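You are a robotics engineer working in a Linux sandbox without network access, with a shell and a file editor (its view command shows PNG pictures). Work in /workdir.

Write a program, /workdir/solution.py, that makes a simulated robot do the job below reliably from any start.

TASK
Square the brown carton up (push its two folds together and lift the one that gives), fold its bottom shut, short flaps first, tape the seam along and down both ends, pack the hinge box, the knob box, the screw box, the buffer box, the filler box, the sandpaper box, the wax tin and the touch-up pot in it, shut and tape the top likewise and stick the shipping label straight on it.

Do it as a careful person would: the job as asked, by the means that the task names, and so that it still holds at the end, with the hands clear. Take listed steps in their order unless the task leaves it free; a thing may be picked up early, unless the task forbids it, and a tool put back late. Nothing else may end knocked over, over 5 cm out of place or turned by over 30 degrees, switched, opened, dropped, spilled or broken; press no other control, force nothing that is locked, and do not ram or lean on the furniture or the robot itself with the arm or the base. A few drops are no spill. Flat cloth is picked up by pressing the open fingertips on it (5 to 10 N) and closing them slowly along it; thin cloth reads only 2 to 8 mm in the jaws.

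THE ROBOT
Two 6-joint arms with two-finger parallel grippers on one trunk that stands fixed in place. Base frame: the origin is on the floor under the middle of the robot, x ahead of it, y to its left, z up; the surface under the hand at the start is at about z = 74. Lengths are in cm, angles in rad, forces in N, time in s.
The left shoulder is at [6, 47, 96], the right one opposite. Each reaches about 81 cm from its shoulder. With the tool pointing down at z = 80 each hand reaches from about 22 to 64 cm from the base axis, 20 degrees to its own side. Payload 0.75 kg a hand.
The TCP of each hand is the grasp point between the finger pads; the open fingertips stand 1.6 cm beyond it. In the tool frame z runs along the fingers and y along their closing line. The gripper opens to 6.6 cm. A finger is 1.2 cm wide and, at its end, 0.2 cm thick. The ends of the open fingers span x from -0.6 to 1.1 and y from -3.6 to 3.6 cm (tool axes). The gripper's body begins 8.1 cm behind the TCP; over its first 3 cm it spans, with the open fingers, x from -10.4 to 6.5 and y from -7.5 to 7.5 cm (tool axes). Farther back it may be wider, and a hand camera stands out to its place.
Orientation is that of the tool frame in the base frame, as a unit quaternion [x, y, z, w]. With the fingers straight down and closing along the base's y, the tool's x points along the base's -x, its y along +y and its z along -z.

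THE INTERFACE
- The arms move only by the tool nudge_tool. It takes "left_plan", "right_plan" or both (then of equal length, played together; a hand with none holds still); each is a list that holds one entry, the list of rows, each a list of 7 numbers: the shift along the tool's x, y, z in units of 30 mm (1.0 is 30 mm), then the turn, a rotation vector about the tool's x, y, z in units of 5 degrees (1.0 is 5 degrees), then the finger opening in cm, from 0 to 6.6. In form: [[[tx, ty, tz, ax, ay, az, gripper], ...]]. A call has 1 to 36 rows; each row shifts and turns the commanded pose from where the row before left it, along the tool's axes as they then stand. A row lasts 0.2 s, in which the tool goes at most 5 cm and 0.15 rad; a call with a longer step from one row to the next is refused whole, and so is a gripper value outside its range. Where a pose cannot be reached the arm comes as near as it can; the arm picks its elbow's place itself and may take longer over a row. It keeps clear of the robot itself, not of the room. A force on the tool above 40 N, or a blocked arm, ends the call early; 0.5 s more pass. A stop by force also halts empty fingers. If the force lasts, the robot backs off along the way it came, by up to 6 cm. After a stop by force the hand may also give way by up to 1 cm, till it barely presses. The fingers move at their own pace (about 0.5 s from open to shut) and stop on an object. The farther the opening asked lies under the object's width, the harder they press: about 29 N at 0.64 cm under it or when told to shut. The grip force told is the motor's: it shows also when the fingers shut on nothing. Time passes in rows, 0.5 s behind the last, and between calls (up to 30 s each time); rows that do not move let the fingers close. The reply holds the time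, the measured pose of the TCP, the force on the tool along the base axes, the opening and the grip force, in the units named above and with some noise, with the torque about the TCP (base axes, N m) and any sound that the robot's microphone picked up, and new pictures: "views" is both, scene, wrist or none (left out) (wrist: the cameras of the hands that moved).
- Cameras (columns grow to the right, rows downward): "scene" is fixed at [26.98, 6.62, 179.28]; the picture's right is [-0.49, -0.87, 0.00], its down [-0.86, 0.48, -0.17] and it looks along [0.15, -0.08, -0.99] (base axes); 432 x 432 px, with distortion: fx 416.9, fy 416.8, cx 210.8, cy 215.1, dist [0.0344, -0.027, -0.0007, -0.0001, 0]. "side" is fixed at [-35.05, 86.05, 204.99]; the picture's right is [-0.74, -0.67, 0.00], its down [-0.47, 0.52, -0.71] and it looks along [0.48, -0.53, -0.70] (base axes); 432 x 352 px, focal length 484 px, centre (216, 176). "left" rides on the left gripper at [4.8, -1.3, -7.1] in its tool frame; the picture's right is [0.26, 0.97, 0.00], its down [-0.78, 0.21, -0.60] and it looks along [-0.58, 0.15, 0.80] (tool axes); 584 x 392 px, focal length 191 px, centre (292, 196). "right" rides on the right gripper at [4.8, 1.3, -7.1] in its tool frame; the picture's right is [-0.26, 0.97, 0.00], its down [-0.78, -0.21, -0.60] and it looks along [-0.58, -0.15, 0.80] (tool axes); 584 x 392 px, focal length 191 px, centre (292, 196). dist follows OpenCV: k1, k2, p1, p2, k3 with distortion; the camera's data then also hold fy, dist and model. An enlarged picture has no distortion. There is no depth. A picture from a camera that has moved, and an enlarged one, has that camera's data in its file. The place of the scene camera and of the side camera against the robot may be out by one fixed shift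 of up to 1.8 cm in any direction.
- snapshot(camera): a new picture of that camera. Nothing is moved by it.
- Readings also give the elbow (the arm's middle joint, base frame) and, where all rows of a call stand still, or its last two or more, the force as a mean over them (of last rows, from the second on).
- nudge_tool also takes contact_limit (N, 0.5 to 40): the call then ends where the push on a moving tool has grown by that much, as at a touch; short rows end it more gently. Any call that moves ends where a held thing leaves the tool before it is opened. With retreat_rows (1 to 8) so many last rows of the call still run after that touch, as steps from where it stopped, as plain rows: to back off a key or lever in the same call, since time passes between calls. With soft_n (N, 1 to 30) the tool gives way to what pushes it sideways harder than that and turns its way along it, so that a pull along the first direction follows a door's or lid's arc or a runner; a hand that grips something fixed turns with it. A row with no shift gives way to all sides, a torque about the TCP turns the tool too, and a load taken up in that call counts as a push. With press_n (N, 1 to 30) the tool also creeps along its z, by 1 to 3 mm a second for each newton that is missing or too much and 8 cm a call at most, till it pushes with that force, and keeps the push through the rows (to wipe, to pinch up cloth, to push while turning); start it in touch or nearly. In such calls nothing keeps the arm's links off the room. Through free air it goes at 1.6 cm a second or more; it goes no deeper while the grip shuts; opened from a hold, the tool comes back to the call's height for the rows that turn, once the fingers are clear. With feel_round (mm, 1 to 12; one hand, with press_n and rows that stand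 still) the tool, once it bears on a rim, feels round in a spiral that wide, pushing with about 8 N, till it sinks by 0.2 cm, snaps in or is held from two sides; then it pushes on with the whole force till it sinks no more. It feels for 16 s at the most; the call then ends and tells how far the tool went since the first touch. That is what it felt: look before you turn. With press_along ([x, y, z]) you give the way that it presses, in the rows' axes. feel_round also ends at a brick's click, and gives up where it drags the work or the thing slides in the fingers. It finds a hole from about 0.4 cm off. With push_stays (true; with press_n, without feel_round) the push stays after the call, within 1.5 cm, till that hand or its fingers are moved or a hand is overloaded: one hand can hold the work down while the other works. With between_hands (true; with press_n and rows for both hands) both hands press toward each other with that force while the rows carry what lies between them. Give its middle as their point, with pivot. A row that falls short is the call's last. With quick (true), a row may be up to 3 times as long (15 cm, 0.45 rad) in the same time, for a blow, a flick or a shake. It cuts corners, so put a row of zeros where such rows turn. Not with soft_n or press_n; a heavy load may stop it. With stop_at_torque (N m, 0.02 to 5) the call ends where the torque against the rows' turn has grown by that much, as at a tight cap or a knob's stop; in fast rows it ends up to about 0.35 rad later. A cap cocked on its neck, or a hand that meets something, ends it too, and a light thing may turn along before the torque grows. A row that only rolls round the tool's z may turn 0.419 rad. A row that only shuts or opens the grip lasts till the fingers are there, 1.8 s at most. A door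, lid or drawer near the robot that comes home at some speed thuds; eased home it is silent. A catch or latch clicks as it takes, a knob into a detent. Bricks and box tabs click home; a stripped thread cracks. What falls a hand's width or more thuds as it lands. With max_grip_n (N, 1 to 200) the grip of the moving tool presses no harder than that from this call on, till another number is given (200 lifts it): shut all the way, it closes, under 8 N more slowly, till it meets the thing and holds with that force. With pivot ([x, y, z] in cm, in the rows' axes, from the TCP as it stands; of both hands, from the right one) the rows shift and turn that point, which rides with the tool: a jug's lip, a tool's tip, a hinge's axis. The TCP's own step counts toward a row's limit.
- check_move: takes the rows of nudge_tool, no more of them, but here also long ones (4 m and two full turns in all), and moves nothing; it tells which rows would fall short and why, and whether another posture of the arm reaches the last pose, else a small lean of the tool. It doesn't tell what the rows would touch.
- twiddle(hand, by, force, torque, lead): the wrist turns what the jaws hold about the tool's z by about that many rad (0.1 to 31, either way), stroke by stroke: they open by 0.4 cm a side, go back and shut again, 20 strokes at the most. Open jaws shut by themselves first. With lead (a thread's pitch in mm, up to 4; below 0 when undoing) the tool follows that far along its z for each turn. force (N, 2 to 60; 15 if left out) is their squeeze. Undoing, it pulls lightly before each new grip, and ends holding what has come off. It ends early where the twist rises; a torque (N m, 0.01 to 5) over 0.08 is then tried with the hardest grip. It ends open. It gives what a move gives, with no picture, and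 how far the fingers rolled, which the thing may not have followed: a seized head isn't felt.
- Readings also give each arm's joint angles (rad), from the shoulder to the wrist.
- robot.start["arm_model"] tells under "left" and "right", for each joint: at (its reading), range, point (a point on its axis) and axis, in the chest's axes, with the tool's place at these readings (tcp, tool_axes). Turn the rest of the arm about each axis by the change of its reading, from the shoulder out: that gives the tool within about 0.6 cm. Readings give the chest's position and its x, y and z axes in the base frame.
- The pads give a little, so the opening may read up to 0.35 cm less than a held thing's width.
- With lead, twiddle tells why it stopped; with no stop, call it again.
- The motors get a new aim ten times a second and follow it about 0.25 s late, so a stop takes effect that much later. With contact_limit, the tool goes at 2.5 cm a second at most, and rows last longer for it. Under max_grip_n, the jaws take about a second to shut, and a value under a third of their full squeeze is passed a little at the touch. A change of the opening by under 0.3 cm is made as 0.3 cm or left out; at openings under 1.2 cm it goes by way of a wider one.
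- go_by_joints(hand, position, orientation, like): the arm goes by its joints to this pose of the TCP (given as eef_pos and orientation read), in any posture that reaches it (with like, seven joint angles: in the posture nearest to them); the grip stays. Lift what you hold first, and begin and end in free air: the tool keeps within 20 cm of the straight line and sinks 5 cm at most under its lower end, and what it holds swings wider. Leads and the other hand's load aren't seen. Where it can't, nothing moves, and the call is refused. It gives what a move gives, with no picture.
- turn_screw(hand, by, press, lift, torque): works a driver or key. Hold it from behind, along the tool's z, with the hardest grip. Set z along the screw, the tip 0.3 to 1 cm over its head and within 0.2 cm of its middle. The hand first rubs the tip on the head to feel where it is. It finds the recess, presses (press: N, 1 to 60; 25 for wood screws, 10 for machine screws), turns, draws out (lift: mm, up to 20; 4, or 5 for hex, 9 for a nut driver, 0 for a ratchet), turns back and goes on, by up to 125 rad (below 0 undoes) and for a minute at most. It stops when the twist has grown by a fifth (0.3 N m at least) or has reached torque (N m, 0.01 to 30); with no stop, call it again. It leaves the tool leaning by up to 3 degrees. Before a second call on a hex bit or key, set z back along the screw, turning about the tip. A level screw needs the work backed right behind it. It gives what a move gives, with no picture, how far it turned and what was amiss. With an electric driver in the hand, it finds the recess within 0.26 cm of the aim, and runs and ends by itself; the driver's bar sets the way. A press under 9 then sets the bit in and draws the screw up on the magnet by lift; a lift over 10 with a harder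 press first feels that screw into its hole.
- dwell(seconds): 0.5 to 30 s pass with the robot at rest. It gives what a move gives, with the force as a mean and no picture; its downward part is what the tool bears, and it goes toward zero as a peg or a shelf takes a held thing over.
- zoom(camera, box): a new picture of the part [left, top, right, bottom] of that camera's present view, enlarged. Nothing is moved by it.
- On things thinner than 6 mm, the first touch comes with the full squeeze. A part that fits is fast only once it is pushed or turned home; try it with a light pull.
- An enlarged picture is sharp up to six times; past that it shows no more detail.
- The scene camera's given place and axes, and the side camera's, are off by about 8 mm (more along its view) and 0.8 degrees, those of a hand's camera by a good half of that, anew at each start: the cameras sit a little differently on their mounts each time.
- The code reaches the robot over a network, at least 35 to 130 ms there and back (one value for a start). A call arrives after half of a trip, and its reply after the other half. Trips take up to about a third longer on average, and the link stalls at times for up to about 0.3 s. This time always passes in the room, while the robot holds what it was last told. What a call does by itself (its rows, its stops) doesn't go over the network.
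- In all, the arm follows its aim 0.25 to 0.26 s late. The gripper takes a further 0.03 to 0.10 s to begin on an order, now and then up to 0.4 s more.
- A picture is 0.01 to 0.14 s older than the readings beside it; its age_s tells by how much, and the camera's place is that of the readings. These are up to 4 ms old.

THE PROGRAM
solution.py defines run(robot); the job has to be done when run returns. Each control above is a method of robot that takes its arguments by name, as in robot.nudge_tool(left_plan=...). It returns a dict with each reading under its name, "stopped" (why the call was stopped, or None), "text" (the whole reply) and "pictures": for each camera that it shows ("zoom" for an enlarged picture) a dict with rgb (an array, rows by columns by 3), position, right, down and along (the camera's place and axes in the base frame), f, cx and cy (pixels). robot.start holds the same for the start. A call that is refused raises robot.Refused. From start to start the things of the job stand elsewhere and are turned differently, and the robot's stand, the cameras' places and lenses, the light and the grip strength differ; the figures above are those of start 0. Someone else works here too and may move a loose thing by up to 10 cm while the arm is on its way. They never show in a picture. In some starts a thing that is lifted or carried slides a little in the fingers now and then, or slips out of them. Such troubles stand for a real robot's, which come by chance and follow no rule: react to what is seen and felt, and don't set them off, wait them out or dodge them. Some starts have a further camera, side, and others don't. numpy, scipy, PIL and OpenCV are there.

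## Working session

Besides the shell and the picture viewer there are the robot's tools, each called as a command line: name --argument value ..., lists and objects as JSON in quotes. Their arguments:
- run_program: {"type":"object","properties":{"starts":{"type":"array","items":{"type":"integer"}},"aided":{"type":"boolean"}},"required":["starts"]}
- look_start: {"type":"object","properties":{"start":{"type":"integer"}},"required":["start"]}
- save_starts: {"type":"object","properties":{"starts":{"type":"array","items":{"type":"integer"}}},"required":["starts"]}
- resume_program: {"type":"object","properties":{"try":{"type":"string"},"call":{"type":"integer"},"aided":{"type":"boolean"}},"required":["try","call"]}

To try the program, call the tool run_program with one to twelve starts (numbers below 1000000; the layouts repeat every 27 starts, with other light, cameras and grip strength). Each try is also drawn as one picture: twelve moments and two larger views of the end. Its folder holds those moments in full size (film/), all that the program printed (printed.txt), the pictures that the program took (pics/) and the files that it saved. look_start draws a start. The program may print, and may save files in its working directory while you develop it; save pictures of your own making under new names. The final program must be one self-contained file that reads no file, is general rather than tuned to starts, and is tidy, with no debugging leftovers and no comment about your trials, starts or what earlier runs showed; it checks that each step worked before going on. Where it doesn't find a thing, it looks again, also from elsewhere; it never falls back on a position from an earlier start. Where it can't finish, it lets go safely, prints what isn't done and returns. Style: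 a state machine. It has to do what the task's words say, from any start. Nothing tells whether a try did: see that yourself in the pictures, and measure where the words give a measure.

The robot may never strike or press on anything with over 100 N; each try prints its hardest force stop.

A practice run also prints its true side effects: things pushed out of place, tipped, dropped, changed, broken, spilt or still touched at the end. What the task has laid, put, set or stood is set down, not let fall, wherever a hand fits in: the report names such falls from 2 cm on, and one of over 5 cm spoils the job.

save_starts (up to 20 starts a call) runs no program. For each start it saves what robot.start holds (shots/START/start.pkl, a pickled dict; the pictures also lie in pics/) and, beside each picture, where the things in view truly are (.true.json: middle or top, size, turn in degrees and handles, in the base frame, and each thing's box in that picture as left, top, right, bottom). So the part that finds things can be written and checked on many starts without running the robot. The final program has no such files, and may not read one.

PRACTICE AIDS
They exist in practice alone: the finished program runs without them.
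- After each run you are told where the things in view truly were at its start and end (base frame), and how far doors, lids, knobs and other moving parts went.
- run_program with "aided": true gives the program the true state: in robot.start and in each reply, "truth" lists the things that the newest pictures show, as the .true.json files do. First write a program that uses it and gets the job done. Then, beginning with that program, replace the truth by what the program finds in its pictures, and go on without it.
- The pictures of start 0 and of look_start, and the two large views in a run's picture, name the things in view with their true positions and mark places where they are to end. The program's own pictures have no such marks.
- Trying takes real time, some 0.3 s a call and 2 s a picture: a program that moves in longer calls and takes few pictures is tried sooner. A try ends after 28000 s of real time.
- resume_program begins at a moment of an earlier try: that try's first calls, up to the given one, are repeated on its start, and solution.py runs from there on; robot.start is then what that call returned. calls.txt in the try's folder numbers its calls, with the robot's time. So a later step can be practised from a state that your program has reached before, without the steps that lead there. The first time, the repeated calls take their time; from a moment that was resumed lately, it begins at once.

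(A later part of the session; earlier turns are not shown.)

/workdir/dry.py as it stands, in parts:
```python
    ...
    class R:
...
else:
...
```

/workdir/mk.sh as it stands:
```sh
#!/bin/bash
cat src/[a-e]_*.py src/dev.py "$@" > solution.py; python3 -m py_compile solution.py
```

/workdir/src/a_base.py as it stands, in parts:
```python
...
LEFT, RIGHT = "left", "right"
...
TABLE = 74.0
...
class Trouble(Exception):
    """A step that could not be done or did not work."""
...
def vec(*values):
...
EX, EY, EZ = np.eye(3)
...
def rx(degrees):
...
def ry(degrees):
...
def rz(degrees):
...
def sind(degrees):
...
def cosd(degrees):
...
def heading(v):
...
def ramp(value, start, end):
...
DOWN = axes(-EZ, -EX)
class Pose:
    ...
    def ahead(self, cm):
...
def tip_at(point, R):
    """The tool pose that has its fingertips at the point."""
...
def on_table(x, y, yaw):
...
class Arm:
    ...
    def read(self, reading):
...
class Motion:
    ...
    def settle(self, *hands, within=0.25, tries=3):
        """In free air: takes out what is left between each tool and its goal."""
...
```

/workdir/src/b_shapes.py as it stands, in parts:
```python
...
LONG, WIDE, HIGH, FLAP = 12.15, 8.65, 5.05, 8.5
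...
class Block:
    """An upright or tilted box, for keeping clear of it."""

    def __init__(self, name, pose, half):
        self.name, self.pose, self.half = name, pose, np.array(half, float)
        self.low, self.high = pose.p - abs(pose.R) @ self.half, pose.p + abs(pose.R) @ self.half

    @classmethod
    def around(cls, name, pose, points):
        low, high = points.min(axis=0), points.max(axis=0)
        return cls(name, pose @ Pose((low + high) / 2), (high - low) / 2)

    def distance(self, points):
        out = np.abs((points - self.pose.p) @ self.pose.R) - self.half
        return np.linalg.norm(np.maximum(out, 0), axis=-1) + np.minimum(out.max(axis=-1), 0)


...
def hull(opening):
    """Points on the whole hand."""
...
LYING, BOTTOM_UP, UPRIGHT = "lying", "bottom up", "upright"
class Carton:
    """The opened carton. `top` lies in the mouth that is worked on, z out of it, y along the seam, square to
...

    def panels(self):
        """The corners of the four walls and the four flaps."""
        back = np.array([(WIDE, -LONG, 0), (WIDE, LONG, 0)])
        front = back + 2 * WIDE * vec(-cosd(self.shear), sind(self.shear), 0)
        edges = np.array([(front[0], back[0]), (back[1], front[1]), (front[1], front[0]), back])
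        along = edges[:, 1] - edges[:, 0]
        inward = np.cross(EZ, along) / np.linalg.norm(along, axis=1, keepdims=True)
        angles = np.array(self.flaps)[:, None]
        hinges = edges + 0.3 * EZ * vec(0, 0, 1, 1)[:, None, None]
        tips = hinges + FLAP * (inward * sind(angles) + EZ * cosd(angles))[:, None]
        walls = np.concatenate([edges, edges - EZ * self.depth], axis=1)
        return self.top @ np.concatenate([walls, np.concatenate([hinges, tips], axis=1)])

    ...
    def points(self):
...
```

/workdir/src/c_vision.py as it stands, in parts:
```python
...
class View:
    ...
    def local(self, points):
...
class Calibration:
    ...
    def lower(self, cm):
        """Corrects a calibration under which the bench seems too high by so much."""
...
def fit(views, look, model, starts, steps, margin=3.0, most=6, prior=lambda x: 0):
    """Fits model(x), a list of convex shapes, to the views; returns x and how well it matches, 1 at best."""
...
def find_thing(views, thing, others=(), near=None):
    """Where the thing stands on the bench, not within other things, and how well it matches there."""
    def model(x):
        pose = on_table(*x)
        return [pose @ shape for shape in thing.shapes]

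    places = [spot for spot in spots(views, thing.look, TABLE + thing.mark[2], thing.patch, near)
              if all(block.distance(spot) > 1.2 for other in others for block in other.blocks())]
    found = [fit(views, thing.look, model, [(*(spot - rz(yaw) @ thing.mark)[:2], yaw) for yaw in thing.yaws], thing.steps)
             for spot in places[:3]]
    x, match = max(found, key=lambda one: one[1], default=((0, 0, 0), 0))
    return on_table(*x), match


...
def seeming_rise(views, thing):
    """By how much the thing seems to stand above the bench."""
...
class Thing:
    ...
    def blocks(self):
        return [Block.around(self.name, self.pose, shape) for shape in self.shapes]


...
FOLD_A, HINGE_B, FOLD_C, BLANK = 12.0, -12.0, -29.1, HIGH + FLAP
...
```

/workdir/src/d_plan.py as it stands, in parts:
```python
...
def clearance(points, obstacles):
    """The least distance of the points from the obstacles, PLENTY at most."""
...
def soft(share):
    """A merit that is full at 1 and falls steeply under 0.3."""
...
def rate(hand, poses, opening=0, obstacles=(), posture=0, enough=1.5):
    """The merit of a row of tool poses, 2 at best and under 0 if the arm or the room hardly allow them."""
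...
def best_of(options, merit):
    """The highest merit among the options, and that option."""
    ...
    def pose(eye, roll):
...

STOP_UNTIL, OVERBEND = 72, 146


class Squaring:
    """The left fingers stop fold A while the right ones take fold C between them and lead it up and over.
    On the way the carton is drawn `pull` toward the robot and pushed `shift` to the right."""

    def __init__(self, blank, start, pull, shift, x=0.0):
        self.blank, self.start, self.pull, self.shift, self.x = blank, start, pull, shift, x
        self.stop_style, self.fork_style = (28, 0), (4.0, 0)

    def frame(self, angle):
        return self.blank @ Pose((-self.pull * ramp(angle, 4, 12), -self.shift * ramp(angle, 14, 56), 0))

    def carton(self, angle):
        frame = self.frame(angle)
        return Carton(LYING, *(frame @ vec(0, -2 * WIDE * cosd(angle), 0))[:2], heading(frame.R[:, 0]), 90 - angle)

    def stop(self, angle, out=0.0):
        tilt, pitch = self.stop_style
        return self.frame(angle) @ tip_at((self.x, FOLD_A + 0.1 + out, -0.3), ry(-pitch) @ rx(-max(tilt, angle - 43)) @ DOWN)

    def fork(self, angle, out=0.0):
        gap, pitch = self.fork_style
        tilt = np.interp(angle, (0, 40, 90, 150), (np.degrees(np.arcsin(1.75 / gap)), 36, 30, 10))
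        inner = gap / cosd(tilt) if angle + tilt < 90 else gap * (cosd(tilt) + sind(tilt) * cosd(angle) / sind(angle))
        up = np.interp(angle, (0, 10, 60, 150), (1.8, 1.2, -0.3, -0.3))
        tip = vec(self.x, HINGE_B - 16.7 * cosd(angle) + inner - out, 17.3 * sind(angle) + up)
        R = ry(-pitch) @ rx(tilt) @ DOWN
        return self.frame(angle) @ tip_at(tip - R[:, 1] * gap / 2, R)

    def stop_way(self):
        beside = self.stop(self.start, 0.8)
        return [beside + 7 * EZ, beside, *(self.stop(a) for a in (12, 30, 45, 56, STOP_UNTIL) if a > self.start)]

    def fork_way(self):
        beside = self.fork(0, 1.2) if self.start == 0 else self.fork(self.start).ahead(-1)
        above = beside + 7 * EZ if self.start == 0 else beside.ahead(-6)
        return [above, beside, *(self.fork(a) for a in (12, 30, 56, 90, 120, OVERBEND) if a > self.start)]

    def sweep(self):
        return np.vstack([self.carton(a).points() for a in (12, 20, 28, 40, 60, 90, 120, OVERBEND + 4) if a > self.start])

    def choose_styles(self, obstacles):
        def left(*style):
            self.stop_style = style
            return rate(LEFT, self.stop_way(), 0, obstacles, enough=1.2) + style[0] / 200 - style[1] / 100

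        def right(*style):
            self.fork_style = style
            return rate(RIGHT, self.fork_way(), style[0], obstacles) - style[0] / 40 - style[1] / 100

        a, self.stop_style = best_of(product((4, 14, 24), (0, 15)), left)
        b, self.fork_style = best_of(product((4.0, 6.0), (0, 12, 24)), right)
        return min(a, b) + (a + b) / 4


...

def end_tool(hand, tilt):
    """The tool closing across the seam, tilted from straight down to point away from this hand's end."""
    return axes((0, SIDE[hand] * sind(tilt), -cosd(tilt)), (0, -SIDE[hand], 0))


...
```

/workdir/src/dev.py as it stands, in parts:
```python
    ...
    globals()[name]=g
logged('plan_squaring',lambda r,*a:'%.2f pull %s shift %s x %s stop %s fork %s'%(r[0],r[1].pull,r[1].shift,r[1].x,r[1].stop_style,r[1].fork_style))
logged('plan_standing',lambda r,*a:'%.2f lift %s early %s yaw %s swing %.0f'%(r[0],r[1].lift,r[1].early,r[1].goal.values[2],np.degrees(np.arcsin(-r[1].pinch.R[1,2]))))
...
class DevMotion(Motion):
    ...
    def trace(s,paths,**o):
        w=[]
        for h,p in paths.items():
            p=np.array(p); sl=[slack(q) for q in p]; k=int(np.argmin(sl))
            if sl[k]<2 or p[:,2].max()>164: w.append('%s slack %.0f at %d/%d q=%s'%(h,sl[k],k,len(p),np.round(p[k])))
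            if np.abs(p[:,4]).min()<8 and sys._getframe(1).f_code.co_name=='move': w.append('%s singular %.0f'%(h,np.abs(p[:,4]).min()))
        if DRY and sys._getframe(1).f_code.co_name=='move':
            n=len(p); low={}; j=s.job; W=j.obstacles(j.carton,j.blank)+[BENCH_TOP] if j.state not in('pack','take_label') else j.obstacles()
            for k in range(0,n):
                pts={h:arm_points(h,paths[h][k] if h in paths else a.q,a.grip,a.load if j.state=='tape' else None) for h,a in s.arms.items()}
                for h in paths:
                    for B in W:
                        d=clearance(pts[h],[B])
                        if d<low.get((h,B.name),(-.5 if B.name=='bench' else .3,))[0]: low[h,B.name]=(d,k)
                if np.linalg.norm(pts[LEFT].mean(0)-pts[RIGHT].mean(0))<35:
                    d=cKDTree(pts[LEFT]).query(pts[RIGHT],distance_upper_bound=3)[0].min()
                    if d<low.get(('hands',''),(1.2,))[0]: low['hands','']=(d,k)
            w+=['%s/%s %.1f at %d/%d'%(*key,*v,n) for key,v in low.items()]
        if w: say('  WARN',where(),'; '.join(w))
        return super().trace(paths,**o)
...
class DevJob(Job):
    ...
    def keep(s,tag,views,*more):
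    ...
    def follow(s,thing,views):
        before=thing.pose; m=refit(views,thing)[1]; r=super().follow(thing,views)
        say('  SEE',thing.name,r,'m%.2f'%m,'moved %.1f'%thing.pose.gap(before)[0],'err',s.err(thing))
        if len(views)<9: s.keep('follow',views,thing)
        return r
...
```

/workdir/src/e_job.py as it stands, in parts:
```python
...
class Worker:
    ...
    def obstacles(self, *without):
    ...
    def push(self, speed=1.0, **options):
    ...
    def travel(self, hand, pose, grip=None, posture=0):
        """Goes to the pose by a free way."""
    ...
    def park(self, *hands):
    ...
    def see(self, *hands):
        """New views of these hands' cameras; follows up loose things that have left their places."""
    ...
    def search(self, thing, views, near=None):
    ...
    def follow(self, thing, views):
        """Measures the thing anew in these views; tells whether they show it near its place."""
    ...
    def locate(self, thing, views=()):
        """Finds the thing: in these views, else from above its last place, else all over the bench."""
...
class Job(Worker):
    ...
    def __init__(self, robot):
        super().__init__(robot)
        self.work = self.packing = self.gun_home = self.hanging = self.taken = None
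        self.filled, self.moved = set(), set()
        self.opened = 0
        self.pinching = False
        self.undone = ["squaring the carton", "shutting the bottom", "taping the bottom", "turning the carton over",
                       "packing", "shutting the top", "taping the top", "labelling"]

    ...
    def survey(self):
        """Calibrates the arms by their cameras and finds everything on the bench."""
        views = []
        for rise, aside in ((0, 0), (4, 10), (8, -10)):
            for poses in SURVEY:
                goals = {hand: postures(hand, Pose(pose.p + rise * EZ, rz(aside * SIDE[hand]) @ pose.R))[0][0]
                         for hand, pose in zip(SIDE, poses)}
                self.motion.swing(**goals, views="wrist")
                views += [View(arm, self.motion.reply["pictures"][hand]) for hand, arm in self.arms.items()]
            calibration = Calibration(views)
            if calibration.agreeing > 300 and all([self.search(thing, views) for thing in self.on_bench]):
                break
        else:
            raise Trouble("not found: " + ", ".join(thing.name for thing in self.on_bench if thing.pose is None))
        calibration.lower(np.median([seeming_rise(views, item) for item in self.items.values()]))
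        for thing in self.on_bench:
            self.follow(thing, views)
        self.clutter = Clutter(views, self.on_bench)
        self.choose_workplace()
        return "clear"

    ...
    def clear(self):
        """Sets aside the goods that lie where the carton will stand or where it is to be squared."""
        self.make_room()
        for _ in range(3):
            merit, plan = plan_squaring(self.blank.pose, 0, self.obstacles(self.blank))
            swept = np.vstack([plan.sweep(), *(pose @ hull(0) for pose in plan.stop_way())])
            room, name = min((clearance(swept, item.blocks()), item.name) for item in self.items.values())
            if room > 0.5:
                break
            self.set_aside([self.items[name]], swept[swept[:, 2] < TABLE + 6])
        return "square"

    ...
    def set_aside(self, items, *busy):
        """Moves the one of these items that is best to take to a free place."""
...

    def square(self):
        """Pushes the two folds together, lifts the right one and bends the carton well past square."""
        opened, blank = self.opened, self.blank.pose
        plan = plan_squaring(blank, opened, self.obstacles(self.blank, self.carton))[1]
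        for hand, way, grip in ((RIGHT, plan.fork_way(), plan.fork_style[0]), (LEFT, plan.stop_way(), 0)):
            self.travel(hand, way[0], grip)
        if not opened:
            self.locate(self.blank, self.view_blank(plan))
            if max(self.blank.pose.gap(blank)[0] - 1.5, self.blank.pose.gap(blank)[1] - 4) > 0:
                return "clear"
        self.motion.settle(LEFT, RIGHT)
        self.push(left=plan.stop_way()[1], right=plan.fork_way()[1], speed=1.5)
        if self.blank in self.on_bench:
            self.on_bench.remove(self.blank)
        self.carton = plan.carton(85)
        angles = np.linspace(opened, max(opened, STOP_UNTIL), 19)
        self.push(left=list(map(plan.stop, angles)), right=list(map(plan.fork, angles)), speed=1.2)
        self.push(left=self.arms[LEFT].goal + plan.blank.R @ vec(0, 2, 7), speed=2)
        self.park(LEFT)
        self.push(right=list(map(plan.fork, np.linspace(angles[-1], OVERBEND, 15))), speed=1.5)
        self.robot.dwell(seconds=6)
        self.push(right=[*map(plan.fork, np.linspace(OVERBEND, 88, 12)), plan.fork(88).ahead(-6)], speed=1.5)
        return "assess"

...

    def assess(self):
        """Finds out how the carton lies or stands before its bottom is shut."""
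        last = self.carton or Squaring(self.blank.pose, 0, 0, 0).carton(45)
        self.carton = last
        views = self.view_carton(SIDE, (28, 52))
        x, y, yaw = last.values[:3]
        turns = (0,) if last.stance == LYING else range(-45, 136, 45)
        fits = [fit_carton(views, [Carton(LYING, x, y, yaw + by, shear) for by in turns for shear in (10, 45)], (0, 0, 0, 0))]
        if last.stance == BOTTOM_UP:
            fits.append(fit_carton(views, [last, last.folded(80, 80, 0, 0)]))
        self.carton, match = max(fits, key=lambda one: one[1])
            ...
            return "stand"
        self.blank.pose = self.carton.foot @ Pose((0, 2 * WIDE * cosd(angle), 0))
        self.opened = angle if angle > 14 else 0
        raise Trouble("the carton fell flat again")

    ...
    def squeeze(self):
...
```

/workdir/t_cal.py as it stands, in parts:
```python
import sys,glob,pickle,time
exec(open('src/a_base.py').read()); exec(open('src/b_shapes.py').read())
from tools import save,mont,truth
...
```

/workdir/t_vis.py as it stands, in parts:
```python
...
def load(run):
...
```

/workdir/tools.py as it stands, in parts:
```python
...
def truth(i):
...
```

```bash
cd /workdir; python3 - <<'E'
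p=open('src/d_plan.py').read()
a=p.index('STOP_UNTIL, OVERBEND'); b=p.index('def end_tool')
p=p[:a]+'''class Squaring:
    """The left fingers stop fold A while the right ones lead fold C up and over. A flat carton (`start` 0) is
    squeezed and lifted by shut fingers; one that gapes is taken in the open fork and bent far past square.
    On the way it is drawn `pull` toward the robot and pushed `shift` to the right."""

    def __init__(self, blank, start, pull, shift, x=0.0):
        self.blank, self.start, self.pull, self.shift, self.x = blank, start, pull, shift, x
        self.stopped, self.last = (90, 142) if start else (105, 105)
        self.stop_style, self.lead_style = (28, 28, 0), (4.0 if start else 0, 0)
        self.squeeze = 3.0

    def frame(self, angle):
        pulled, shifted = (ramp(angle, self.start, 75),) * 2 if self.start else (ramp(angle, 2, 9), ramp(angle, 25, 100))
        return self.blank @ Pose((-self.pull * pulled, -self.shift * shifted, 0))

    def carton(self, angle, reached=0):
        frame = self.frame(max(angle, reached))
        return Carton(LYING, *(frame @ vec(0, -2 * WIDE * cosd(angle), 0))[:2], heading(frame.R[:, 0]), 90 - angle)

    def stop(self, angle, out=0.0):
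        least, most, pitch = self.stop_style
        R = ry(-pitch) @ rx(-np.clip(angle - 43, least, most)) @ DOWN
        _, y, z = (tip_at((0, 0, 0), R) @ hull(0)).T
        inside = (-y - z / np.tan(np.radians(max(angle, 20))))[z < 2 * WIDE * sind(max(angle, 20))].max()
        press = 0.4 if self.start else self.squeeze / 3
        return self.frame(angle) @ tip_at((self.x, FOLD_A + max(inside - 0.2, 0) + (out or -press), -0.6), R)

    def lead(self, angle, out=0.0, reached=0):
        gap, pitch = self.lead_style
        ridge = vec(self.x, HINGE_B - 17 * cosd(angle), 0.3 + 17 * sind(angle))
        if self.start:
            tilt = np.interp(angle, (40, 90, 150), (50, 30, 10))
            inner = gap / cosd(tilt) if angle + tilt < 90 else gap * (cosd(tilt) + sind(tilt) * cosd(angle) / sind(angle))
            R = ry(-pitch) @ rx(tilt) @ DOWN
            tip = ridge + vec(0, inner, np.interp(angle, (45, 80, 110, 140), (0, -1, -1, -0.3))) - R[:, 1] * gap / 2
        else:
            R = ry(-pitch) @ rx(20 - 0.35 * max(angle - 8, 0)) @ DOWN
            press = np.interp(angle, (15, 30, 48), (self.squeeze * 2 / 3, 0.7, 0))
            tip = ridge + rx(-0.35 * angle) @ vec(0, -out or press, -np.interp(angle, (0, 6, 45), (0.9, 0.7, 2)))
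        return self.frame(max(angle, reached)) @ tip_at(tip, R)

    def angles(self, last, step):
        return np.linspace(self.start, last, int((last - self.start) / step) + 2)

    def stop_way(self):
        beside = self.stop(self.start, 1.3)
        return [beside + 7 * EZ, beside, *map(self.stop, self.angles(self.stopped, 16))]

    def lead_way(self):
        beside = self.lead(self.start).ahead(-1.5) if self.start else self.lead(0, 1.5)
        above = beside.ahead(-3) + 3 * EZ if self.start else beside + 7 * EZ
        return [above, beside, *map(self.lead, self.angles(self.last, 20))]

    def sweep(self):
        angles = np.r_[self.angles(self.last + 3, 10), [] if self.start else [self.last]]
        return np.vstack([self.carton(a).points() for a in angles[angles > 8]] + [self.carton(40, self.last).points()])

    def choose_styles(self, obstacles):
        def left(*style):
            self.stop_style = style
            return rate(LEFT, self.stop_way(), 0, obstacles, enough=1.2) + (style[0] + style[1]) / 200 - style[2] / 100

        def right(*style):
            self.lead_style = style
            return rate(RIGHT, self.lead_way(), style[0], obstacles) - style[1] / 100

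        a, self.stop_style = best_of([(least, most, pitch) for least, most in ((26, 40), (26, 26), (14, 36), (14, 20), (4, 20))
                                      for pitch in (0, 15)], left)
        b, self.lead_style = best_of(product(self.lead_style[:1], (0, 12, 24, 34)), right)
        return min(a, b) + (a + b) / 4


def plan_squaring(blank, start, obstacles):
    """The merit and the plan; the carton should come to lie where both arms work well."""
    def place(pull, shift):
        plan = Squaring(blank, start, pull, shift)
        x, y, _ = plan.frame(plan.last).p
        return 1.5 * soft(clearance(plan.sweep(), obstacles) / 1.5) - abs(x - 40) / 25 - abs(y + 10) / 25 - pull / 12 - shift / 60

    options = product((0,), range(0, 10, 3)) if start else product((0, 3, 6, 9), range(0, 22, 3))
    places = sorted(((place(*option), option) for option in options), reverse=True)[:4]
    plans = [(merit, Squaring(blank, start, *option, x)) for merit, option in places for x in (0, -3.3, 3.3)]
    return max(((merit + plan.choose_styles(obstacles) - abs(plan.x) / 20, plan) for merit, plan in plans), key=lambda pair: pair[0])


'''+p[b:]
open('src/d_plan.py','w').write(p)

p=open('src/e_job.py').read()
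a=p.index('    def square(self):'); b=p.index('    def assess(self):')
p=p[:a]+'''    def meet_folds(self, plan):
        self.travel(RIGHT, plan.lead_way()[0], plan.lead_style[0])
        self.travel(LEFT, plan.stop_way()[0], 0)
        self.motion.settle(LEFT, RIGHT)

    def open_up(self):
        """Pushes the flat carton's two folds together and lifts the right one, till the carton stays agape."""
        planned = self.blank.pose
        plan = plan_squaring(planned, 0, self.obstacles(self.blank))[1]
        self.meet_folds(plan)
        self.locate(self.blank, self.see(LEFT, RIGHT))
        if max(self.blank.pose.gap(planned)[0] - 1.5, self.blank.pose.gap(planned)[1] - 4) > 0:
            return "clear"
        plan.blank = self.blank.pose
        beside = {LEFT: plan.stop_way()[1], RIGHT: plan.lead_way()[1]}
        self.push(**{hand: [pose + 2 * EZ, pose] for hand, pose in beside.items()}, speed=1.2)
        self.push(left=plan.stop(0), right=plan.lead(0), speed=0.5)
        plan.squeeze += np.clip((24 - self.squeeze()) / 8, -0.6, 1)
        self.on_bench.remove(self.blank)
        self.carton = plan.carton(42, plan.last)
        for angles in (np.r_[0, 0, 1:9, 9:18:3], np.arange(18, plan.last + 1, 3)):
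            self.push(left=list(map(plan.stop, angles)), right=list(map(plan.lead, angles)), speed=1.5)
        self.robot.dwell(seconds=3)
        back = [plan.lead(angle, 0, plan.last) for angle in np.linspace(plan.last, 45, 13)]
        self.push(right=[*back, back[-1] + plan.blank.R @ vec(0, -3, 1), back[-1] + plan.blank.R @ vec(0, -4, 9)], speed=1.5)
        self.push(left=self.arms[LEFT].goal + 8 * EZ, speed=2)
        return "assess"

    def square(self):
        """Takes the raised fold in the open right fingers and bends the carton so far past square that it stays square."""
        angle = 90 - self.carton.shear
        plan = plan_squaring(self.carton.foot @ Pose((0, 2 * WIDE * cosd(angle), 0)), angle, self.obstacles(self.carton))[1]
        self.meet_folds(plan)
        self.push(left=plan.stop_way()[1], right=plan.lead_way()[1], speed=1.5)
        angles = plan.angles(plan.stopped, 4)
        self.carton = plan.carton(85, plan.last)
        self.push(left=list(map(plan.stop, angles)), right=list(map(plan.lead, angles)), speed=1.2)
        self.push(left=[self.arms[LEFT].goal + plan.blank.R @ way for way in (vec(0, 0.5, 3), vec(0, 3, 9))], speed=2)
        self.park(LEFT)
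        self.push(right=list(map(plan.lead, np.linspace(plan.stopped, plan.last, 12))), speed=1.5)
        self.robot.dwell(seconds=6)
        self.push(right=[*map(plan.lead, np.linspace(plan.last, 86, 12)), plan.lead(86).ahead(-7)], speed=1.5)
        return "assess"

'''+p[b:]
p=p.replace('''            self.set_aside([self.items[name]], swept[swept[:, 2] < TABLE + 6])
        return "square"''','''            self.set_aside([self.items[name]], swept[swept[:, 2] < TABLE + 6])
        return "open_up"''')
p=p.replace('''        self.blank.pose = self.carton.foot @ Pose((0, 2 * WIDE * cosd(angle), 0))
        self.opened = angle if angle > 14 else 0
        raise Trouble("the carton fell flat again")''','''        if angle > 22:
            return "square"
        self.blank.pose, self.carton = self.carton.foot @ Pose((0, 2 * WIDE * cosd(angle), 0)), None
        self.on_bench.append(self.blank)
        raise Trouble("the carton fell flat again")''')
p=p.replace("        self.opened = 0\n","")
p=p.replace("for shear in (10, 45)]","for shear in (last.shear, 10, 45, 80)]")
p=p.replace("[Carton(LYING, x, y, yaw + by, shear) for by in turns for shear in (last.shear, 10, 45, 80)]","[last.sheared(shear, by) for by in turns for shear in (last.shear, 10, 45, 80)]")
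p=p.replace("        x, y, yaw = last.values[:3]\n","")
open('src/e_job.py','w').write(p)
p=open('src/b_shapes.py').read()
p=p.replace('''    def panels(self):''','''    def sheared(self, shear, turned=0):
        """The carton lying on the same spot, sheared so and turned by so much."""
        x, y, _ = self.foot @ vec(0, 2 * WIDE * (sind(self.shear) - sind(shear)), 0)
        return Carton(LYING, x, y, self.values[2] + turned, shear)

    def panels(self):''')
open('src/b_shapes.py','w').write(p)
p=open('src/dev.py').read()
p=p.replace("r[1].fork_style","r[1].lead_style")
open('src/dev.py','w').write(p)
E
./mk.sh; python3 dry.py 2,20; for k in 2 20; do sed -n '1,/STATE fold_short/p' /tmp/dry/$k/log.txt | cut -c1-170; done; sed -n 1,60p t_vis.py | cut -c1-200
```

```text
STATE survey 0 t 0
STATE clear 0 t 0
  PLAN pick_options knob box [28. 26.] 17 0.6s
  PLAN plan_setting_aside knob box 7.37 ('left', 0, 0, 0) [28. 26.] -> [27. 33.] 0.7s
  PLAN plan_squaring 0.04 pull 0 shift 6 x 3.3 stop (26, 26, 0) fork (0, 0) 1.0s
STATE open_up 9 t 19
  PLAN plan_squaring 0.04 pull 0 shift 6 x 3.3 stop (26, 26, 0) fork (0, 0) 1.0s
  WARN open_up:1697 left/bench -0.7 at 6/7; right/tape gun -0.0 at 6/7; right/bench -0.7 at 6/7
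  WARN open_up:1698 left/bench -0.7 at 1/7; right/tape gun -0.0 at 6/7; right/bench -0.7 at 6/7
  WARN open_up:1703 left/bench -0.7 at 0/13; right/tape gun -0.0 at 0/13; right/bench -0.7 at 0/13
  WARN open_up:1703 left/bench -0.7 at 15/30
STATE assess 18 t 45
STATE square 22 t 53
  PLAN plan_squaring 4.35 pull 0 shift 3 x 0 stop (14, 20, 0) fork (4.0, 0) 0.7s
  WARN square:1715 left/bench -0.6 at 4/5
  WARN square:1718 left/bench -0.7 at 9/15
STATE assess 31 t 74
STATE stand 35 t 84
  PLAN plan_standing 2.33 lift 10 early 1 yaw 45.0 swing 35 0.3s
STATE fold_short 44 t 105
STATE survey 0 t 0
STATE clear 0 t 0
  PLAN pick_options buffer box [29. 3.] 34 0.4s
  PLAN plan_setting_aside buffer box 7.31 ('left', 0, 0, 0) [29. 3.] -> [39. 30.] 0.4s
  PLAN plan_squaring -3.13 pull 0 shift 6 x -3.3 stop (4, 20, 0) fork (0, 12) 1.0s
  PLAN pick_options filler box [45. 12.] 19 0.5s
  PLAN plan_setting_aside filler box 6.77 ('left', 0, 0, 0) [45. 12.] -> [61.5 36. ] 0.5s
  PLAN plan_squaring -2.86 pull 0 shift 6 x -3.3 stop (26, 40, 0) fork (0, 12) 1.0s
STATE open_up 17 t 33
  PLAN plan_squaring -2.86 pull 0 shift 6 x -3.3 stop (26, 40, 0) fork (0, 12) 1.0s
  WARN open_up:1697 right/tape gun -0.5 at 6/7; left/bench -0.7 at 6/7; right/bench -0.8 at 6/7
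  WARN open_up:1698 left/bench -0.7 at 3/7; right/tape gun -0.4 at 0/7; right/bench -0.8 at 0/7
  WARN open_up:1703 left/bench -0.7 at 0/13; right/tape gun -0.1 at 2/13; right/bench -0.8 at 0/13
  WARN open_up:1703 left/bench -0.7 at 25/30
STATE assess 26 t 61
STATE square 29 t 66
  PLAN plan_squaring 4.09 pull 0 shift 0 x 0 stop (26, 26, 15) fork (4.0, 0) 0.5s
  WARN square:1715 left/bench -0.9 at 4/5
  WARN square:1718 left/bench -0.9 at 0/15
STATE assess 38 t 87
STATE stand 42 t 97
  PLAN plan_standing 2.33 lift 10 early 1 yaw 45.0 swing 35 0.3s
STATE fold_short 51 t 121
import sys,glob,pickle,time
for f in ('a_base','b_shapes','c_vision'): exec(open('src/%s.py'%f).read())
from tools import save,mont,truth,st
np.set_printoptions(precision=2,suppress=True,linewidth=200)
def load(run):
    out,T=pickle.load(open(run+'/survey.pkl','rb')); arms={h:Arm(h,st(0)) for h in SIDE}; V=[]
    for e in out:
        a=arms[e['h']]; a.joints=e['q']; a.way=e['way']; a.reported=Pose(*e['rep']); V.append(View(a,e['p']))
    return V,arms,T
PAINT=np.uint8([(0,0,0),(255,0,255),(60,90,60),(180,140,90),(130,130,130),(255,255,255),(0,0,255),(0,200,200),(255,255,0),(255,0,0),(255,128,0),(140,0,200),(0,255,0)])

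def things(V):
    out={}
    for t in (Blank(),Gun(),Label(),*make_items().values()):
        t.pose,t.match=find_thing(V,t,[o for o in out.values() if o.name!='flat carton']); out[t.name]=t
    return out
def report(W,T):
    for n,t in W.items():
        k={'flat carton':'brown carton','tape gun':'red tape gun'}.get(n,n); yaw=T[k]['yaw']+(90 if n in('flat carton','shipping label') else 0)
        print(' %s %s %.0f m%.2f'%(n[:4],np.round(t.pose.p[:2]-T[k]['centre'][:2],1),wrap(t.yaw-yaw,90 if 'knob' in n else 180)*(not getattr(t,'round',0)),t.match),end='')
    print()
if __name__=='__main__':
  for run in sorted(glob.glob('runs/072*')):
    V,arms,T=load(run); t=time.time(); c=Calibration(V); W=things(V)
    dz=[seeming_rise(V,i) for i in W.values() if isinstance(i,Item)]; print(run,c.agreeing,np.round(dz,1),*c.x.reshape(2,-1)[:,6:12]); c.lower(np.median(dz)); W=things(V)
    print('  ->',c.agreeing,'%.2f'%np.median([seeming_rise(V,i) for i in W.values() if isinstance(i,Item)]),'%.1fs'%(time.time()-t)); report(W,T)
def overlay(v,shapes,col=(255,0,255),im=None):
    im=np.clip(v.rgb*v.arm.gain,0,255).astype(np.uint8) if im is None else im
    for sh in shapes:
        l=v.local(sh)
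        if l[:,2].min()>1: cv2.polylines(im,[cv2.convexHull(np.int32(v.pixels(l)*16))],True,col,1,cv2.LINE_AA,4)
    return im
```

```bash
cd /workdir; python3 - <<'E'
p=open('src/b_shapes.py').read()
p=p.replace('''    """An upright or tilted box, for keeping clear of it."""
''','''    """An upright or tilted box, for keeping clear of it."""
''').replace('''        out = np.abs((points - self.pose.p) @ self.pose.R) - self.half
        return np.linalg.norm(np.maximum(out, 0), axis=-1) + np.minimum(out.max(axis=-1), 0)
''','''        out = self.excess((points - self.pose.p) @ self.pose.R)
        return np.linalg.norm(np.maximum(out, 0), axis=-1) + np.minimum(out.max(axis=-1), 0)

    def excess(self, local):
        return np.abs(local) - self.half


class Cylinder(Block):
    def excess(self, local):
        return np.stack([np.hypot(local[..., 0], local[..., 1]), np.abs(local[..., 2])], axis=-1) - self.half[[0, 2]]
''')
open('src/b_shapes.py','w').write(p)
p=open('src/c_vision.py').read()
p=p.replace("return [Block.around(self.name, self.pose, shape) for shape in self.shapes]","return [(Block if len(shape) <= 8 else Cylinder).around(self.name, self.pose, shape) for shape in self.shapes]")
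p=p.replace('''    found = [fit(views, thing.look, model, [(*(spot - rz(yaw) @ thing.mark)[:2], yaw) for yaw in thing.yaws], thing.steps)
             for spot in places[:3]]
    x, match = max(found, key=lambda one: one[1], default=((0, 0, 0), 0))
    return on_table(*x), match
''','''    found = [(0, None, 0)]
    for rank, spot in enumerate(places[:3]):
        x, match = fit(views, thing.look, model, [(*(spot - rz(yaw) @ thing.mark)[:2], yaw) for yaw in thing.yaws], thing.steps)
        if np.linalg.norm(on_table(*x) @ thing.mark - spot) < 2 + thing.patch / 2:
            found.append((match - 0.1 * rank, on_table(*x), match))
    return max(found, key=lambda one: one[0])[1:]
''')
open('src/c_vision.py','w').write(p)
p=open('src/d_plan.py').read()
p=p.replace("(4.0 if start else 0, 0)","(4.0 if start else 0, 20, 0)")
p=p.replace("        gap, pitch = self.lead_style\n","        gap, tilt, pitch = self.lead_style\n")
p=p.replace("tilt = np.interp(angle, (40, 90, 150), (50, 30, 10))","tilt = np.interp(angle, (40, 90, 150), (30 + tilt, 30, 10))")
p=p.replace("rx(20 - 0.35 * max(angle - 8, 0))","rx(np.interp(angle, (0, 9, 105), (tilt, 20, -14)))")
p=p.replace("style[0], obstacles) - style[1] / 100","style[0], obstacles, enough=1.2) + style[1] / 25 - style[2] / 100 - 0.8")
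p=p.replace("product(self.lead_style[:1], (0, 12, 24, 34))","product(self.lead_style[:1], (20, 14, 9), (0, 12, 24, 34))")
open('src/d_plan.py','w').write(p)
p=open('src/e_job.py').read()
p=p.replace('''            if calibration.agreeing > 300 and all([self.search(thing, views) for thing in self.on_bench]):
                break
        else:
            raise Trouble("not found: " + ", ".join(thing.name for thing in self.on_bench if thing.pose is None))
        calibration.lower(np.median([seeming_rise(views, item) for item in self.items.values()]))
        for thing in self.on_bench:
            self.follow(thing, views)
''','''            missing = [thing.name for thing in self.on_bench if not self.search(thing, views)]
            if calibration.agreeing > 300 and not missing:
                calibration.lower(np.median([seeming_rise(views, item) for item in self.items.values()]))
                missing = [thing.name for thing in self.on_bench if not self.follow(thing, views)]
                if not missing:
                    break
        else:
            raise Trouble("the cameras do not show " + (", ".join(missing) or "enough"))
''')
open('src/e_job.py','w').write(p)
p=open('src/dev.py').read()
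p=p.replace("        if len(views)<9: s.keep('follow',views,thing)","        if len(views)<9 or thing is s.blank: s.keep('follow',views,thing)")
p=p.replace("(-.5 if B.name=='bench' else .3,)","(-1.05 if B.name=='bench' and j.state in('square','open_up') else .3,)")
open('src/dev.py','w').write(p)
E
./mk.sh; python3 dry.py 2,20,8,12,17,18; for k in 2 20 8 12 17 18; do echo == $k; sed -n '1,/STATE stand/p' /tmp/dry/$k/log.txt | grep -E "squaring|WARN|FAIL"| cut -c1-170|uniq; done
```

```text
== 2
  PLAN plan_squaring 3.72 pull 0 shift 6 x 3.3 stop (26, 26, 0) fork (0, 14, 0) 1.4s
  PLAN plan_squaring 4.35 pull 0 shift 3 x 0 stop (14, 20, 0) fork (4.0, 20, 0) 1.1s
== 20
  PLAN plan_squaring -0.92 pull 0 shift 6 x -3.3 stop (4, 20, 0) fork (0, 9, 12) 1.3s
  PLAN plan_squaring -0.65 pull 0 shift 6 x -3.3 stop (26, 40, 0) fork (0, 9, 12) 1.3s
  PLAN plan_squaring -0.65 pull 0 shift 6 x -3.3 stop (26, 40, 0) fork (0, 9, 12) 1.2s
  WARN open_up:1708 right/tape gun 0.0 at 6/7
  WARN open_up:1709 right/tape gun 0.3 at 0/7
  PLAN plan_squaring 4.11 pull 0 shift 0 x 0 stop (26, 40, 15) fork (4.0, 20, 0) 0.8s
== 8
  PLAN plan_squaring -5.16 pull 3 shift 6 x 0 stop (14, 36, 0) fork (0, 20, 0) 1.2s
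  WARN open_up:1708 right/tape gun -1.0 at 3/7
  WARN open_up:1709 right/tape gun -1.0 at 0/7
  WARN open_up:1714 right/tape gun -0.4 at 2/13
  PLAN plan_squaring 4.42 pull 0 shift 0 x 0 stop (26, 40, 0) fork (4.0, 20, 0) 1.0s
== 12
  PLAN plan_squaring 3.38 pull 0 shift 3 x 0 stop (14, 20, 0) fork (0, 14, 0) 1.0s
  PLAN plan_squaring 4.28 pull 0 shift 0 x 0 stop (26, 26, 0) fork (4.0, 20, 0) 0.8s
== 17
  PLAN plan_squaring 3.72 pull 3 shift 0 x -3.3 stop (26, 40, 0) fork (0, 20, 0) 1.1s
  PLAN plan_squaring 4.09 pull 0 shift 3 x 0 stop (26, 40, 0) fork (4.0, 20, 0) 0.8s
== 18
  PLAN plan_squaring 3.11 pull 6 shift 0 x 0 stop (26, 26, 0) fork (0, 14, 0) 1.1s
  PLAN plan_squaring 4.13 pull 0 shift 0 x 0 stop (26, 26, 0) fork (4.0, 20, 0) 0.8s
```

```bash
cd /workdir; python3 - <<'E'
from tools import *
X=pickle.load(open('extra.pkl','rb'))
for i in range(27):
    T=truth(i); T.update(X.get(i,{})); c=T['brown carton']; a=np.radians(c['yaw']+90); R=np.array([[np.cos(a),np.sin(a)],[-np.sin(a),np.cos(a)]])
    g=T.get('red tape gun'); l=T['shipping label']
    print(i,np.round(c['centre'][:2]),round(c['yaw']+90),'gun',g and (np.round(R@(np.array(g['centre'][:2])-c['centre'][:2]),1).tolist(),round(g['yaw']-c['yaw']-90)),'label',np.round(R@(np.array(l['centre'][:2])-c['centre'][:2]),1),round(l['yaw']-c['yaw']))
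E
```

```text
0 [ 41. -14.] 0 gun None label [ 24.5 -24.5] 0
1 [41. -4.] 0 gun None label [ 24.5 -24.5] 0
2 [41. -4.] 0 gun ([3.9, -42.6], 10) label [ 24.5 -24.5] 0
3 [36. -2.] 3 gun None label [ 30.4 -30. ] -15
4 [ 36. -16.] 0 gun None label [ 35.1 -24.7] -9
5 [ 38. -15.] 9 gun None label [ 26.3 -25.2] -21
6 [46.  2.] 0 gun None label [ 24.5 -24.5] 0
7 [42.  0.] 16 gun None label [ 22.7 -30. ] -1
8 [45. -2.] 5 gun ([-3.9, -37.0], 1) label [ 19.2 -26.1] -9
9 [41. -4.] 5 gun None label [ 26.8 -29.1] -6
10 [41. -8.] 0 gun None label [ 24.5 -24.5] 0
11 [43.  5.] 2 gun None label [ 19.8 -20.7] -28
12 [34. -6.] 8 gun ([5.3, -36.1], -1) label [ 31.4 -23.7] -27
13 [ 41. -14.] 0 gun None label [ 24.5 -24.5] 0
14 [ 41. -14.] 0 gun None label [ 24.5 -24.5] 0
15 [46.  2.] 0 gun None label [ 24.5 -24.5] 0
16 [41.  6.] 0 gun None label [ 24.5 -24.5] 0
17 [ 39. -14.] -1 gun ([13.7, -35.4], 11) label [ 37.1 -23.8] 21
18 [ 43. -17.] 9 gun None label [ 16.5 -23.6] 2
19 [35. -6.] 4 gun None label [ 35.6 -21.3] -17
20 [51. -4.] -2 gun ([-1.1, -36.2], -9) label [ 22.1 -21.4] -28
21 [41. -8.] 0 gun None label [ 24.5 -24.5] 0
22 [39. -3.] -6 gun None label [ 24.9 -21.4] 7
23 [41. -2.] 10 gun None label [ 20.3 -28.2] -12
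24 [36. -2.] 2 gun None label [ 26.2 -20.2] -20
25 [40.  9.] 1 gun ([2.8, -43.7], 7) label [ 24.9 -27. ] 5
26 [41.  6.] 0 gun None label [ 24.5 -24.5] 0
```

run_program --starts '[29,35,47]' --aided true

```text
start 29: the program ran to its end; ended at 70 s after 32 calls; force stops 1, the hardest at 40 N; side effects: kit carton right is still touched; kit carton left is still touched; picture: runs/074_start29/film.png
truly, at the start (base frame, cm): brown carton middle [41.0, -3.5, 74.2], turned -90.0 degrees; hinge box middle [37.1, 13.9, 75.8], turned -92.0 degrees; brown carton inside top [36.5, -3.5, 82.8], turned -90.0 degrees; knob box middle [27.5, 25.7, 76.0], turned 158.0 degrees; screw box middle [65.2, 21.4, 75.4], turned -83.0 degrees; buffer box middle [35.7, 29.5, 75.1], turned -169.0 degrees; filler box middle [52.3, 16.1, 75.1], turned -78.0 degrees; sandpaper box middle [47.8, 30.5, 75.2], turned -45.0 degrees; wax tin middle [61.5, -5.5, 75.3], turned -15.0 degrees; touch-up pot middle [36.5, 22.1, 76.0], turned -11.0 degrees; shipping label middle [65.5, -28.0, 81.5], turned -90.0 degrees; end rail middle [39.0, 42.5, 84.3], turned -90.0 degrees; middle rail middle [45.5, 42.5, 84.3], turned -90.0 degrees; end rail middle [52.0, 42.5, 84.3], turned -90.0 degrees; pin hinge middle [30.5, 39.7, 76.0], turned -90.0 degrees; rail rack middle [45.5, 42.5, 75.4], turned -90.0 degrees
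truly, at the end (base frame, cm): brown carton middle [41.5, -3.3, 76.5], turned -91.0 degrees; hinge box middle [37.1, 13.9, 75.8], turned -92.0 degrees; brown carton inside top [37.0, -1.6, 85.0], turned -91.0 degrees; knob box middle [58.2, 31.9, 76.0], turned -17.0 degrees; screw box middle [65.2, 21.4, 75.4], turned -83.0 degrees; buffer box middle [35.7, 29.5, 75.1], turned -169.0 degrees; filler box middle [44.6, 17.6, 75.1], turned -90.0 degrees; sandpaper box middle [47.8, 30.5, 75.2], turned -45.0 degrees; wax tin middle [61.5, -5.5, 75.3], turned -15.0 degrees; touch-up pot middle [36.5, 22.1, 76.0], turned -11.0 degrees; shipping label middle [65.5, -28.0, 81.5], turned -90.0 degrees; brown carton left wall middle [41.5, 0.3, 76.5], turned to 2.1 degrees (shut 90.0, open 0.0); brown carton left top flap middle [50.5, 0.2, 76.5], turned to 0.0 degrees (shut 90.0, open 0.0); brown carton right wall middle [41.3, -23.3, 80.7], turned to 2.1 degrees (shut 90.0, open 0.0); brown carton back wall middle [41.3, -19.7, 80.7], turned to 178.0 degrees (shut 90.0, open 0.0); brown carton front top flap middle [50.9, -3.4, 76.5], turned to 0.2 degrees (shut 90.0, open 0.0)
truly, parts that move: brown carton back bottom flap turns from 90 (shut) to 0 (open) degrees: 0 at the start, 0 to 0 on the way, 0 at the end; brown carton back wall turns from 90 (shut) to 0 (open) degrees: 178 at the start, 178 to 178 on the way, 178 at the end; brown carton front bottom flap turns from 90 (shut) to 0 (open) degrees: 0 at the start, 0 to 0 on the way, 0 at the end; brown carton left bottom flap turns from 90 (shut) to 0 (open) degrees: 0 at the start, 0 to 0 on the way, 0 at the end; brown carton left wall turns from 90 (shut) to 0 (open) degrees: 2 at the start, 2 to 2.1 on the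 way, 2.1 at the end; brown carton right wall turns from 90 (shut) to 0 (open) degrees: 2 at the start, 2 to 2.1 on the way, 2.1 at the end; brown carton back top flap turns from 90 (shut) to 0 (open) degrees: 0 at the start, 0 to 0 on the way, 0 at the end; brown carton left top flap turns from 90 (shut) to 0 (open) degrees: 0 at the start, 0 to 0 on the way, 0 at the end

start 35: the program ran to its end; ended at 96 s after 44 calls; force stops 1, the hardest at 40 N; side effects: none; picture: runs/074_start35/film.png
truly, at the start (base frame, cm): brown carton middle [44.8, -2.0, 74.2], turned -85.0 degrees; hinge box middle [32.7, 13.5, 75.8], turned -7.0 degrees; brown carton inside top [40.3, -2.4, 82.8], turned -85.0 degrees; knob box middle [31.6, 23.3, 76.0], turned -139.0 degrees; screw box middle [47.7, 19.2, 75.4], turned -98.0 degrees; buffer box middle [41.1, 22.5, 75.1], turned 90.0 degrees; filler box middle [61.3, 35.6, 75.1], turned -143.0 degrees; sandpaper box middle [62.2, 8.1, 75.2], turned -87.0 degrees; wax tin middle [58.6, 25.3, 75.3], turned -154.0 degrees; touch-up pot middle [49.1, 28.5, 76.0], turned 159.0 degrees; shipping label middle [66.2, -26.3, 81.5], turned -94.0 degrees; end rail middle [39.0, 42.5, 84.3], turned -90.0 degrees; middle rail middle [45.5, 42.5, 84.3], turned -90.0 degrees; end rail middle [52.0, 42.5, 84.3], turned -90.0 degrees; pin hinge middle [30.5, 39.7, 76.0], turned -90.0 degrees; brown carton left bottom flap middle [35.5, 0.7, 74.9], turned to 0.0 degrees (shut 90.0, open 0.0)
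truly, at the end (base frame, cm): brown carton middle [44.8, -2.0, 74.2], turned -85.0 degrees; hinge box middle [61.8, 44.7, 75.8], turned 178.0 degrees; brown carton inside top [40.3, -2.4, 82.8], turned -85.0 degrees; knob box middle [33.6, 29.4, 76.0], turned -32.0 degrees; screw box middle [47.7, 19.2, 75.4], turned -98.0 degrees; buffer box middle [41.1, 22.5, 75.1], turned 90.0 degrees; filler box middle [61.3, 35.6, 75.1], turned -143.0 degrees; sandpaper box middle [62.2, 8.1, 75.2], turned -87.0 degrees; wax tin middle [58.6, 25.3, 75.3], turned -154.0 degrees; touch-up pot middle [49.1, 28.5, 76.0], turned 159.0 degrees; shipping label middle [66.2, -26.3, 81.5], turned -94.0 degrees; red tape gun middle [44.3, -38.0, 76.9], turned -11.0 degrees; brown carton left wall middle [44.5, 1.5, 74.9], turned to 2.0 degrees (shut 90.0, open 0.0); brown carton right wall middle [46.6, -22.4, 74.5], turned to 2.0 degrees (shut 90.0, open 0.0); brown carton back wall middle [46.3, -18.9, 75.2], turned to 178.0 degrees (shut 90.0, open 0.0); brown carton left top flap middle [53.4, 2.3, 74.9], turned to 0.0 degrees (shut 90.0, open 0.0)
truly, parts that move: brown carton left bottom flap turns from 90 (shut) to 0 (open) degrees: 0 at the start, 0 to 0 on the way, 0 at the end; brown carton back bottom flap turns from 90 (shut) to 0 (open) degrees: 0 at the start, 0 to 0 on the way, 0 at the end; brown carton right bottom flap turns from 90 (shut) to 0 (open) degrees: -0 at the start, -0 to -0 on the way, -0 at the end; brown carton back wall turns from 90 (shut) to 0 (open) degrees: 178 at the start, 178 to 178 on the way, 178 at the end; brown carton front bottom flap turns from 90 (shut) to 0 (open) degrees: 0 at the start, 0 to 0 on the way, 0 at the end; brown carton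 right wall turns from 90 (shut) to 0 (open) degrees: 2 at the start, 2 to 2 on the way, 2 at the end; brown carton back top flap turns from 90 (shut) to 0 (open) degrees: 0 at the start, 0 to 0 on the way, 0 at the end; brown carton left wall turns from 90 (shut) to 0 (open) degrees: 2 at the start, 2 to 2 on the way, 2 at the end

start 47: the program ran to its end; ended at 86 s after 44 calls; force stops 1, the hardest at 40 N; side effects: kit carton is still touched; kit carton back is still touched; picture: runs/074_start47/film.png
truly, at the start (base frame, cm): brown carton middle [50.9, -4.2, 74.2], turned -92.0 degrees; hinge box middle [36.2, 17.1, 75.8], turned -97.0 degrees; brown carton inside top [46.4, -4.0, 82.8], turned -92.0 degrees; knob box middle [29.5, 28.4, 76.0], turned 119.0 degrees; screw box middle [45.9, 24.8, 75.4], turned -104.0 degrees; buffer box middle [29.4, 2.6, 75.1], turned -45.0 degrees; filler box middle [45.3, 12.4, 75.1], turned 8.0 degrees; sandpaper box middle [53.2, 28.4, 75.2], turned -94.0 degrees; wax tin middle [63.0, 23.6, 75.3], turned -58.0 degrees; touch-up pot middle [55.3, 17.7, 76.0], turned 18.0 degrees; shipping label middle [72.2, -26.4, 81.5], turned -120.0 degrees; brown carton front bottom flap middle [41.5, -3.9, 74.2], turned to 0.0 degrees (shut 90.0, open 0.0); brown carton left bottom flap middle [42.0, -0.4, 74.9], turned to 0.0 degrees (shut 90.0, open 0.0); end rail middle [39.0, 42.5, 84.3], turned -90.0 degrees; middle rail middle [45.5, 42.5, 84.3], turned -90.0 degrees; brown carton back bottom flap middle [40.9, -20.8, 75.2], turned to 0.0 degrees (shut 90.0, open 0.0)
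truly, at the end (base frame, cm): brown carton middle [51.3, -4.2, 74.2], turned -93.0 degrees; hinge box middle [36.2, 17.1, 75.8], turned -97.0 degrees; brown carton inside top [46.9, -3.9, 82.9], turned -93.0 degrees; knob box middle [29.5, 28.4, 76.0], turned 119.0 degrees; screw box middle [45.9, 24.8, 75.4], turned -104.0 degrees; buffer box middle [38.9, 29.7, 75.1], turned -28.0 degrees; filler box middle [63.1, 41.6, 75.1], turned 174.0 degrees; sandpaper box middle [53.2, 28.4, 75.2], turned -94.0 degrees; wax tin middle [63.0, 23.6, 75.3], turned -58.0 degrees; touch-up pot middle [55.3, 17.7, 76.0], turned 18.0 degrees; shipping label middle [72.2, -26.4, 81.5], turned -120.0 degrees; red tape gun middle [49.0, -40.7, 76.9], turned -12.0 degrees; brown carton right wall middle [50.4, -24.7, 74.5], turned to 2.0 degrees (shut 90.0, open 0.0); brown carton left wall middle [51.5, -0.6, 74.9], turned to 2.0 degrees (shut 90.0, open 0.0); brown carton left bottom flap middle [42.5, -0.2, 74.9], turned to 0.0 degrees (shut 90.0, open 0.0); brown carton right bottom flap middle [41.4, -24.2, 74.5], turned to -0.0 degrees (shut 90.0, open 0.0)
truly, parts that move: brown carton front bottom flap turns from 90 (shut) to 0 (open) degrees: 0 at the start, 0 to 0 on the way, 0 at the end; brown carton left bottom flap turns from 90 (shut) to 0 (open) degrees: 0 at the start, 0 to 0 on the way, 0 at the end; brown carton back bottom flap turns from 90 (shut) to 0 (open) degrees: 0 at the start, 0 to 0 on the way, 0 at the end; brown carton right bottom flap turns from 90 (shut) to 0 (open) degrees: -0 at the start, -0 to -0 on the way, -0 at the end; brown carton right wall turns from 90 (shut) to 0 (open) degrees: 2 at the start, 2 to 2 on the way, 2 at the end; brown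 carton back top flap turns from 90 (shut) to 0 (open) degrees: 0 at the start, 0 to 0 on the way, 0 at the end; brown carton back wall turns from 90 (shut) to 0 (open) degrees: 178 at the start, 178 to 178 on the way, 178 at the end; brown carton left wall turns from 90 (shut) to 0 (open) degrees: 2 at the start, 2 to 2 on the way, 2 at the end
```

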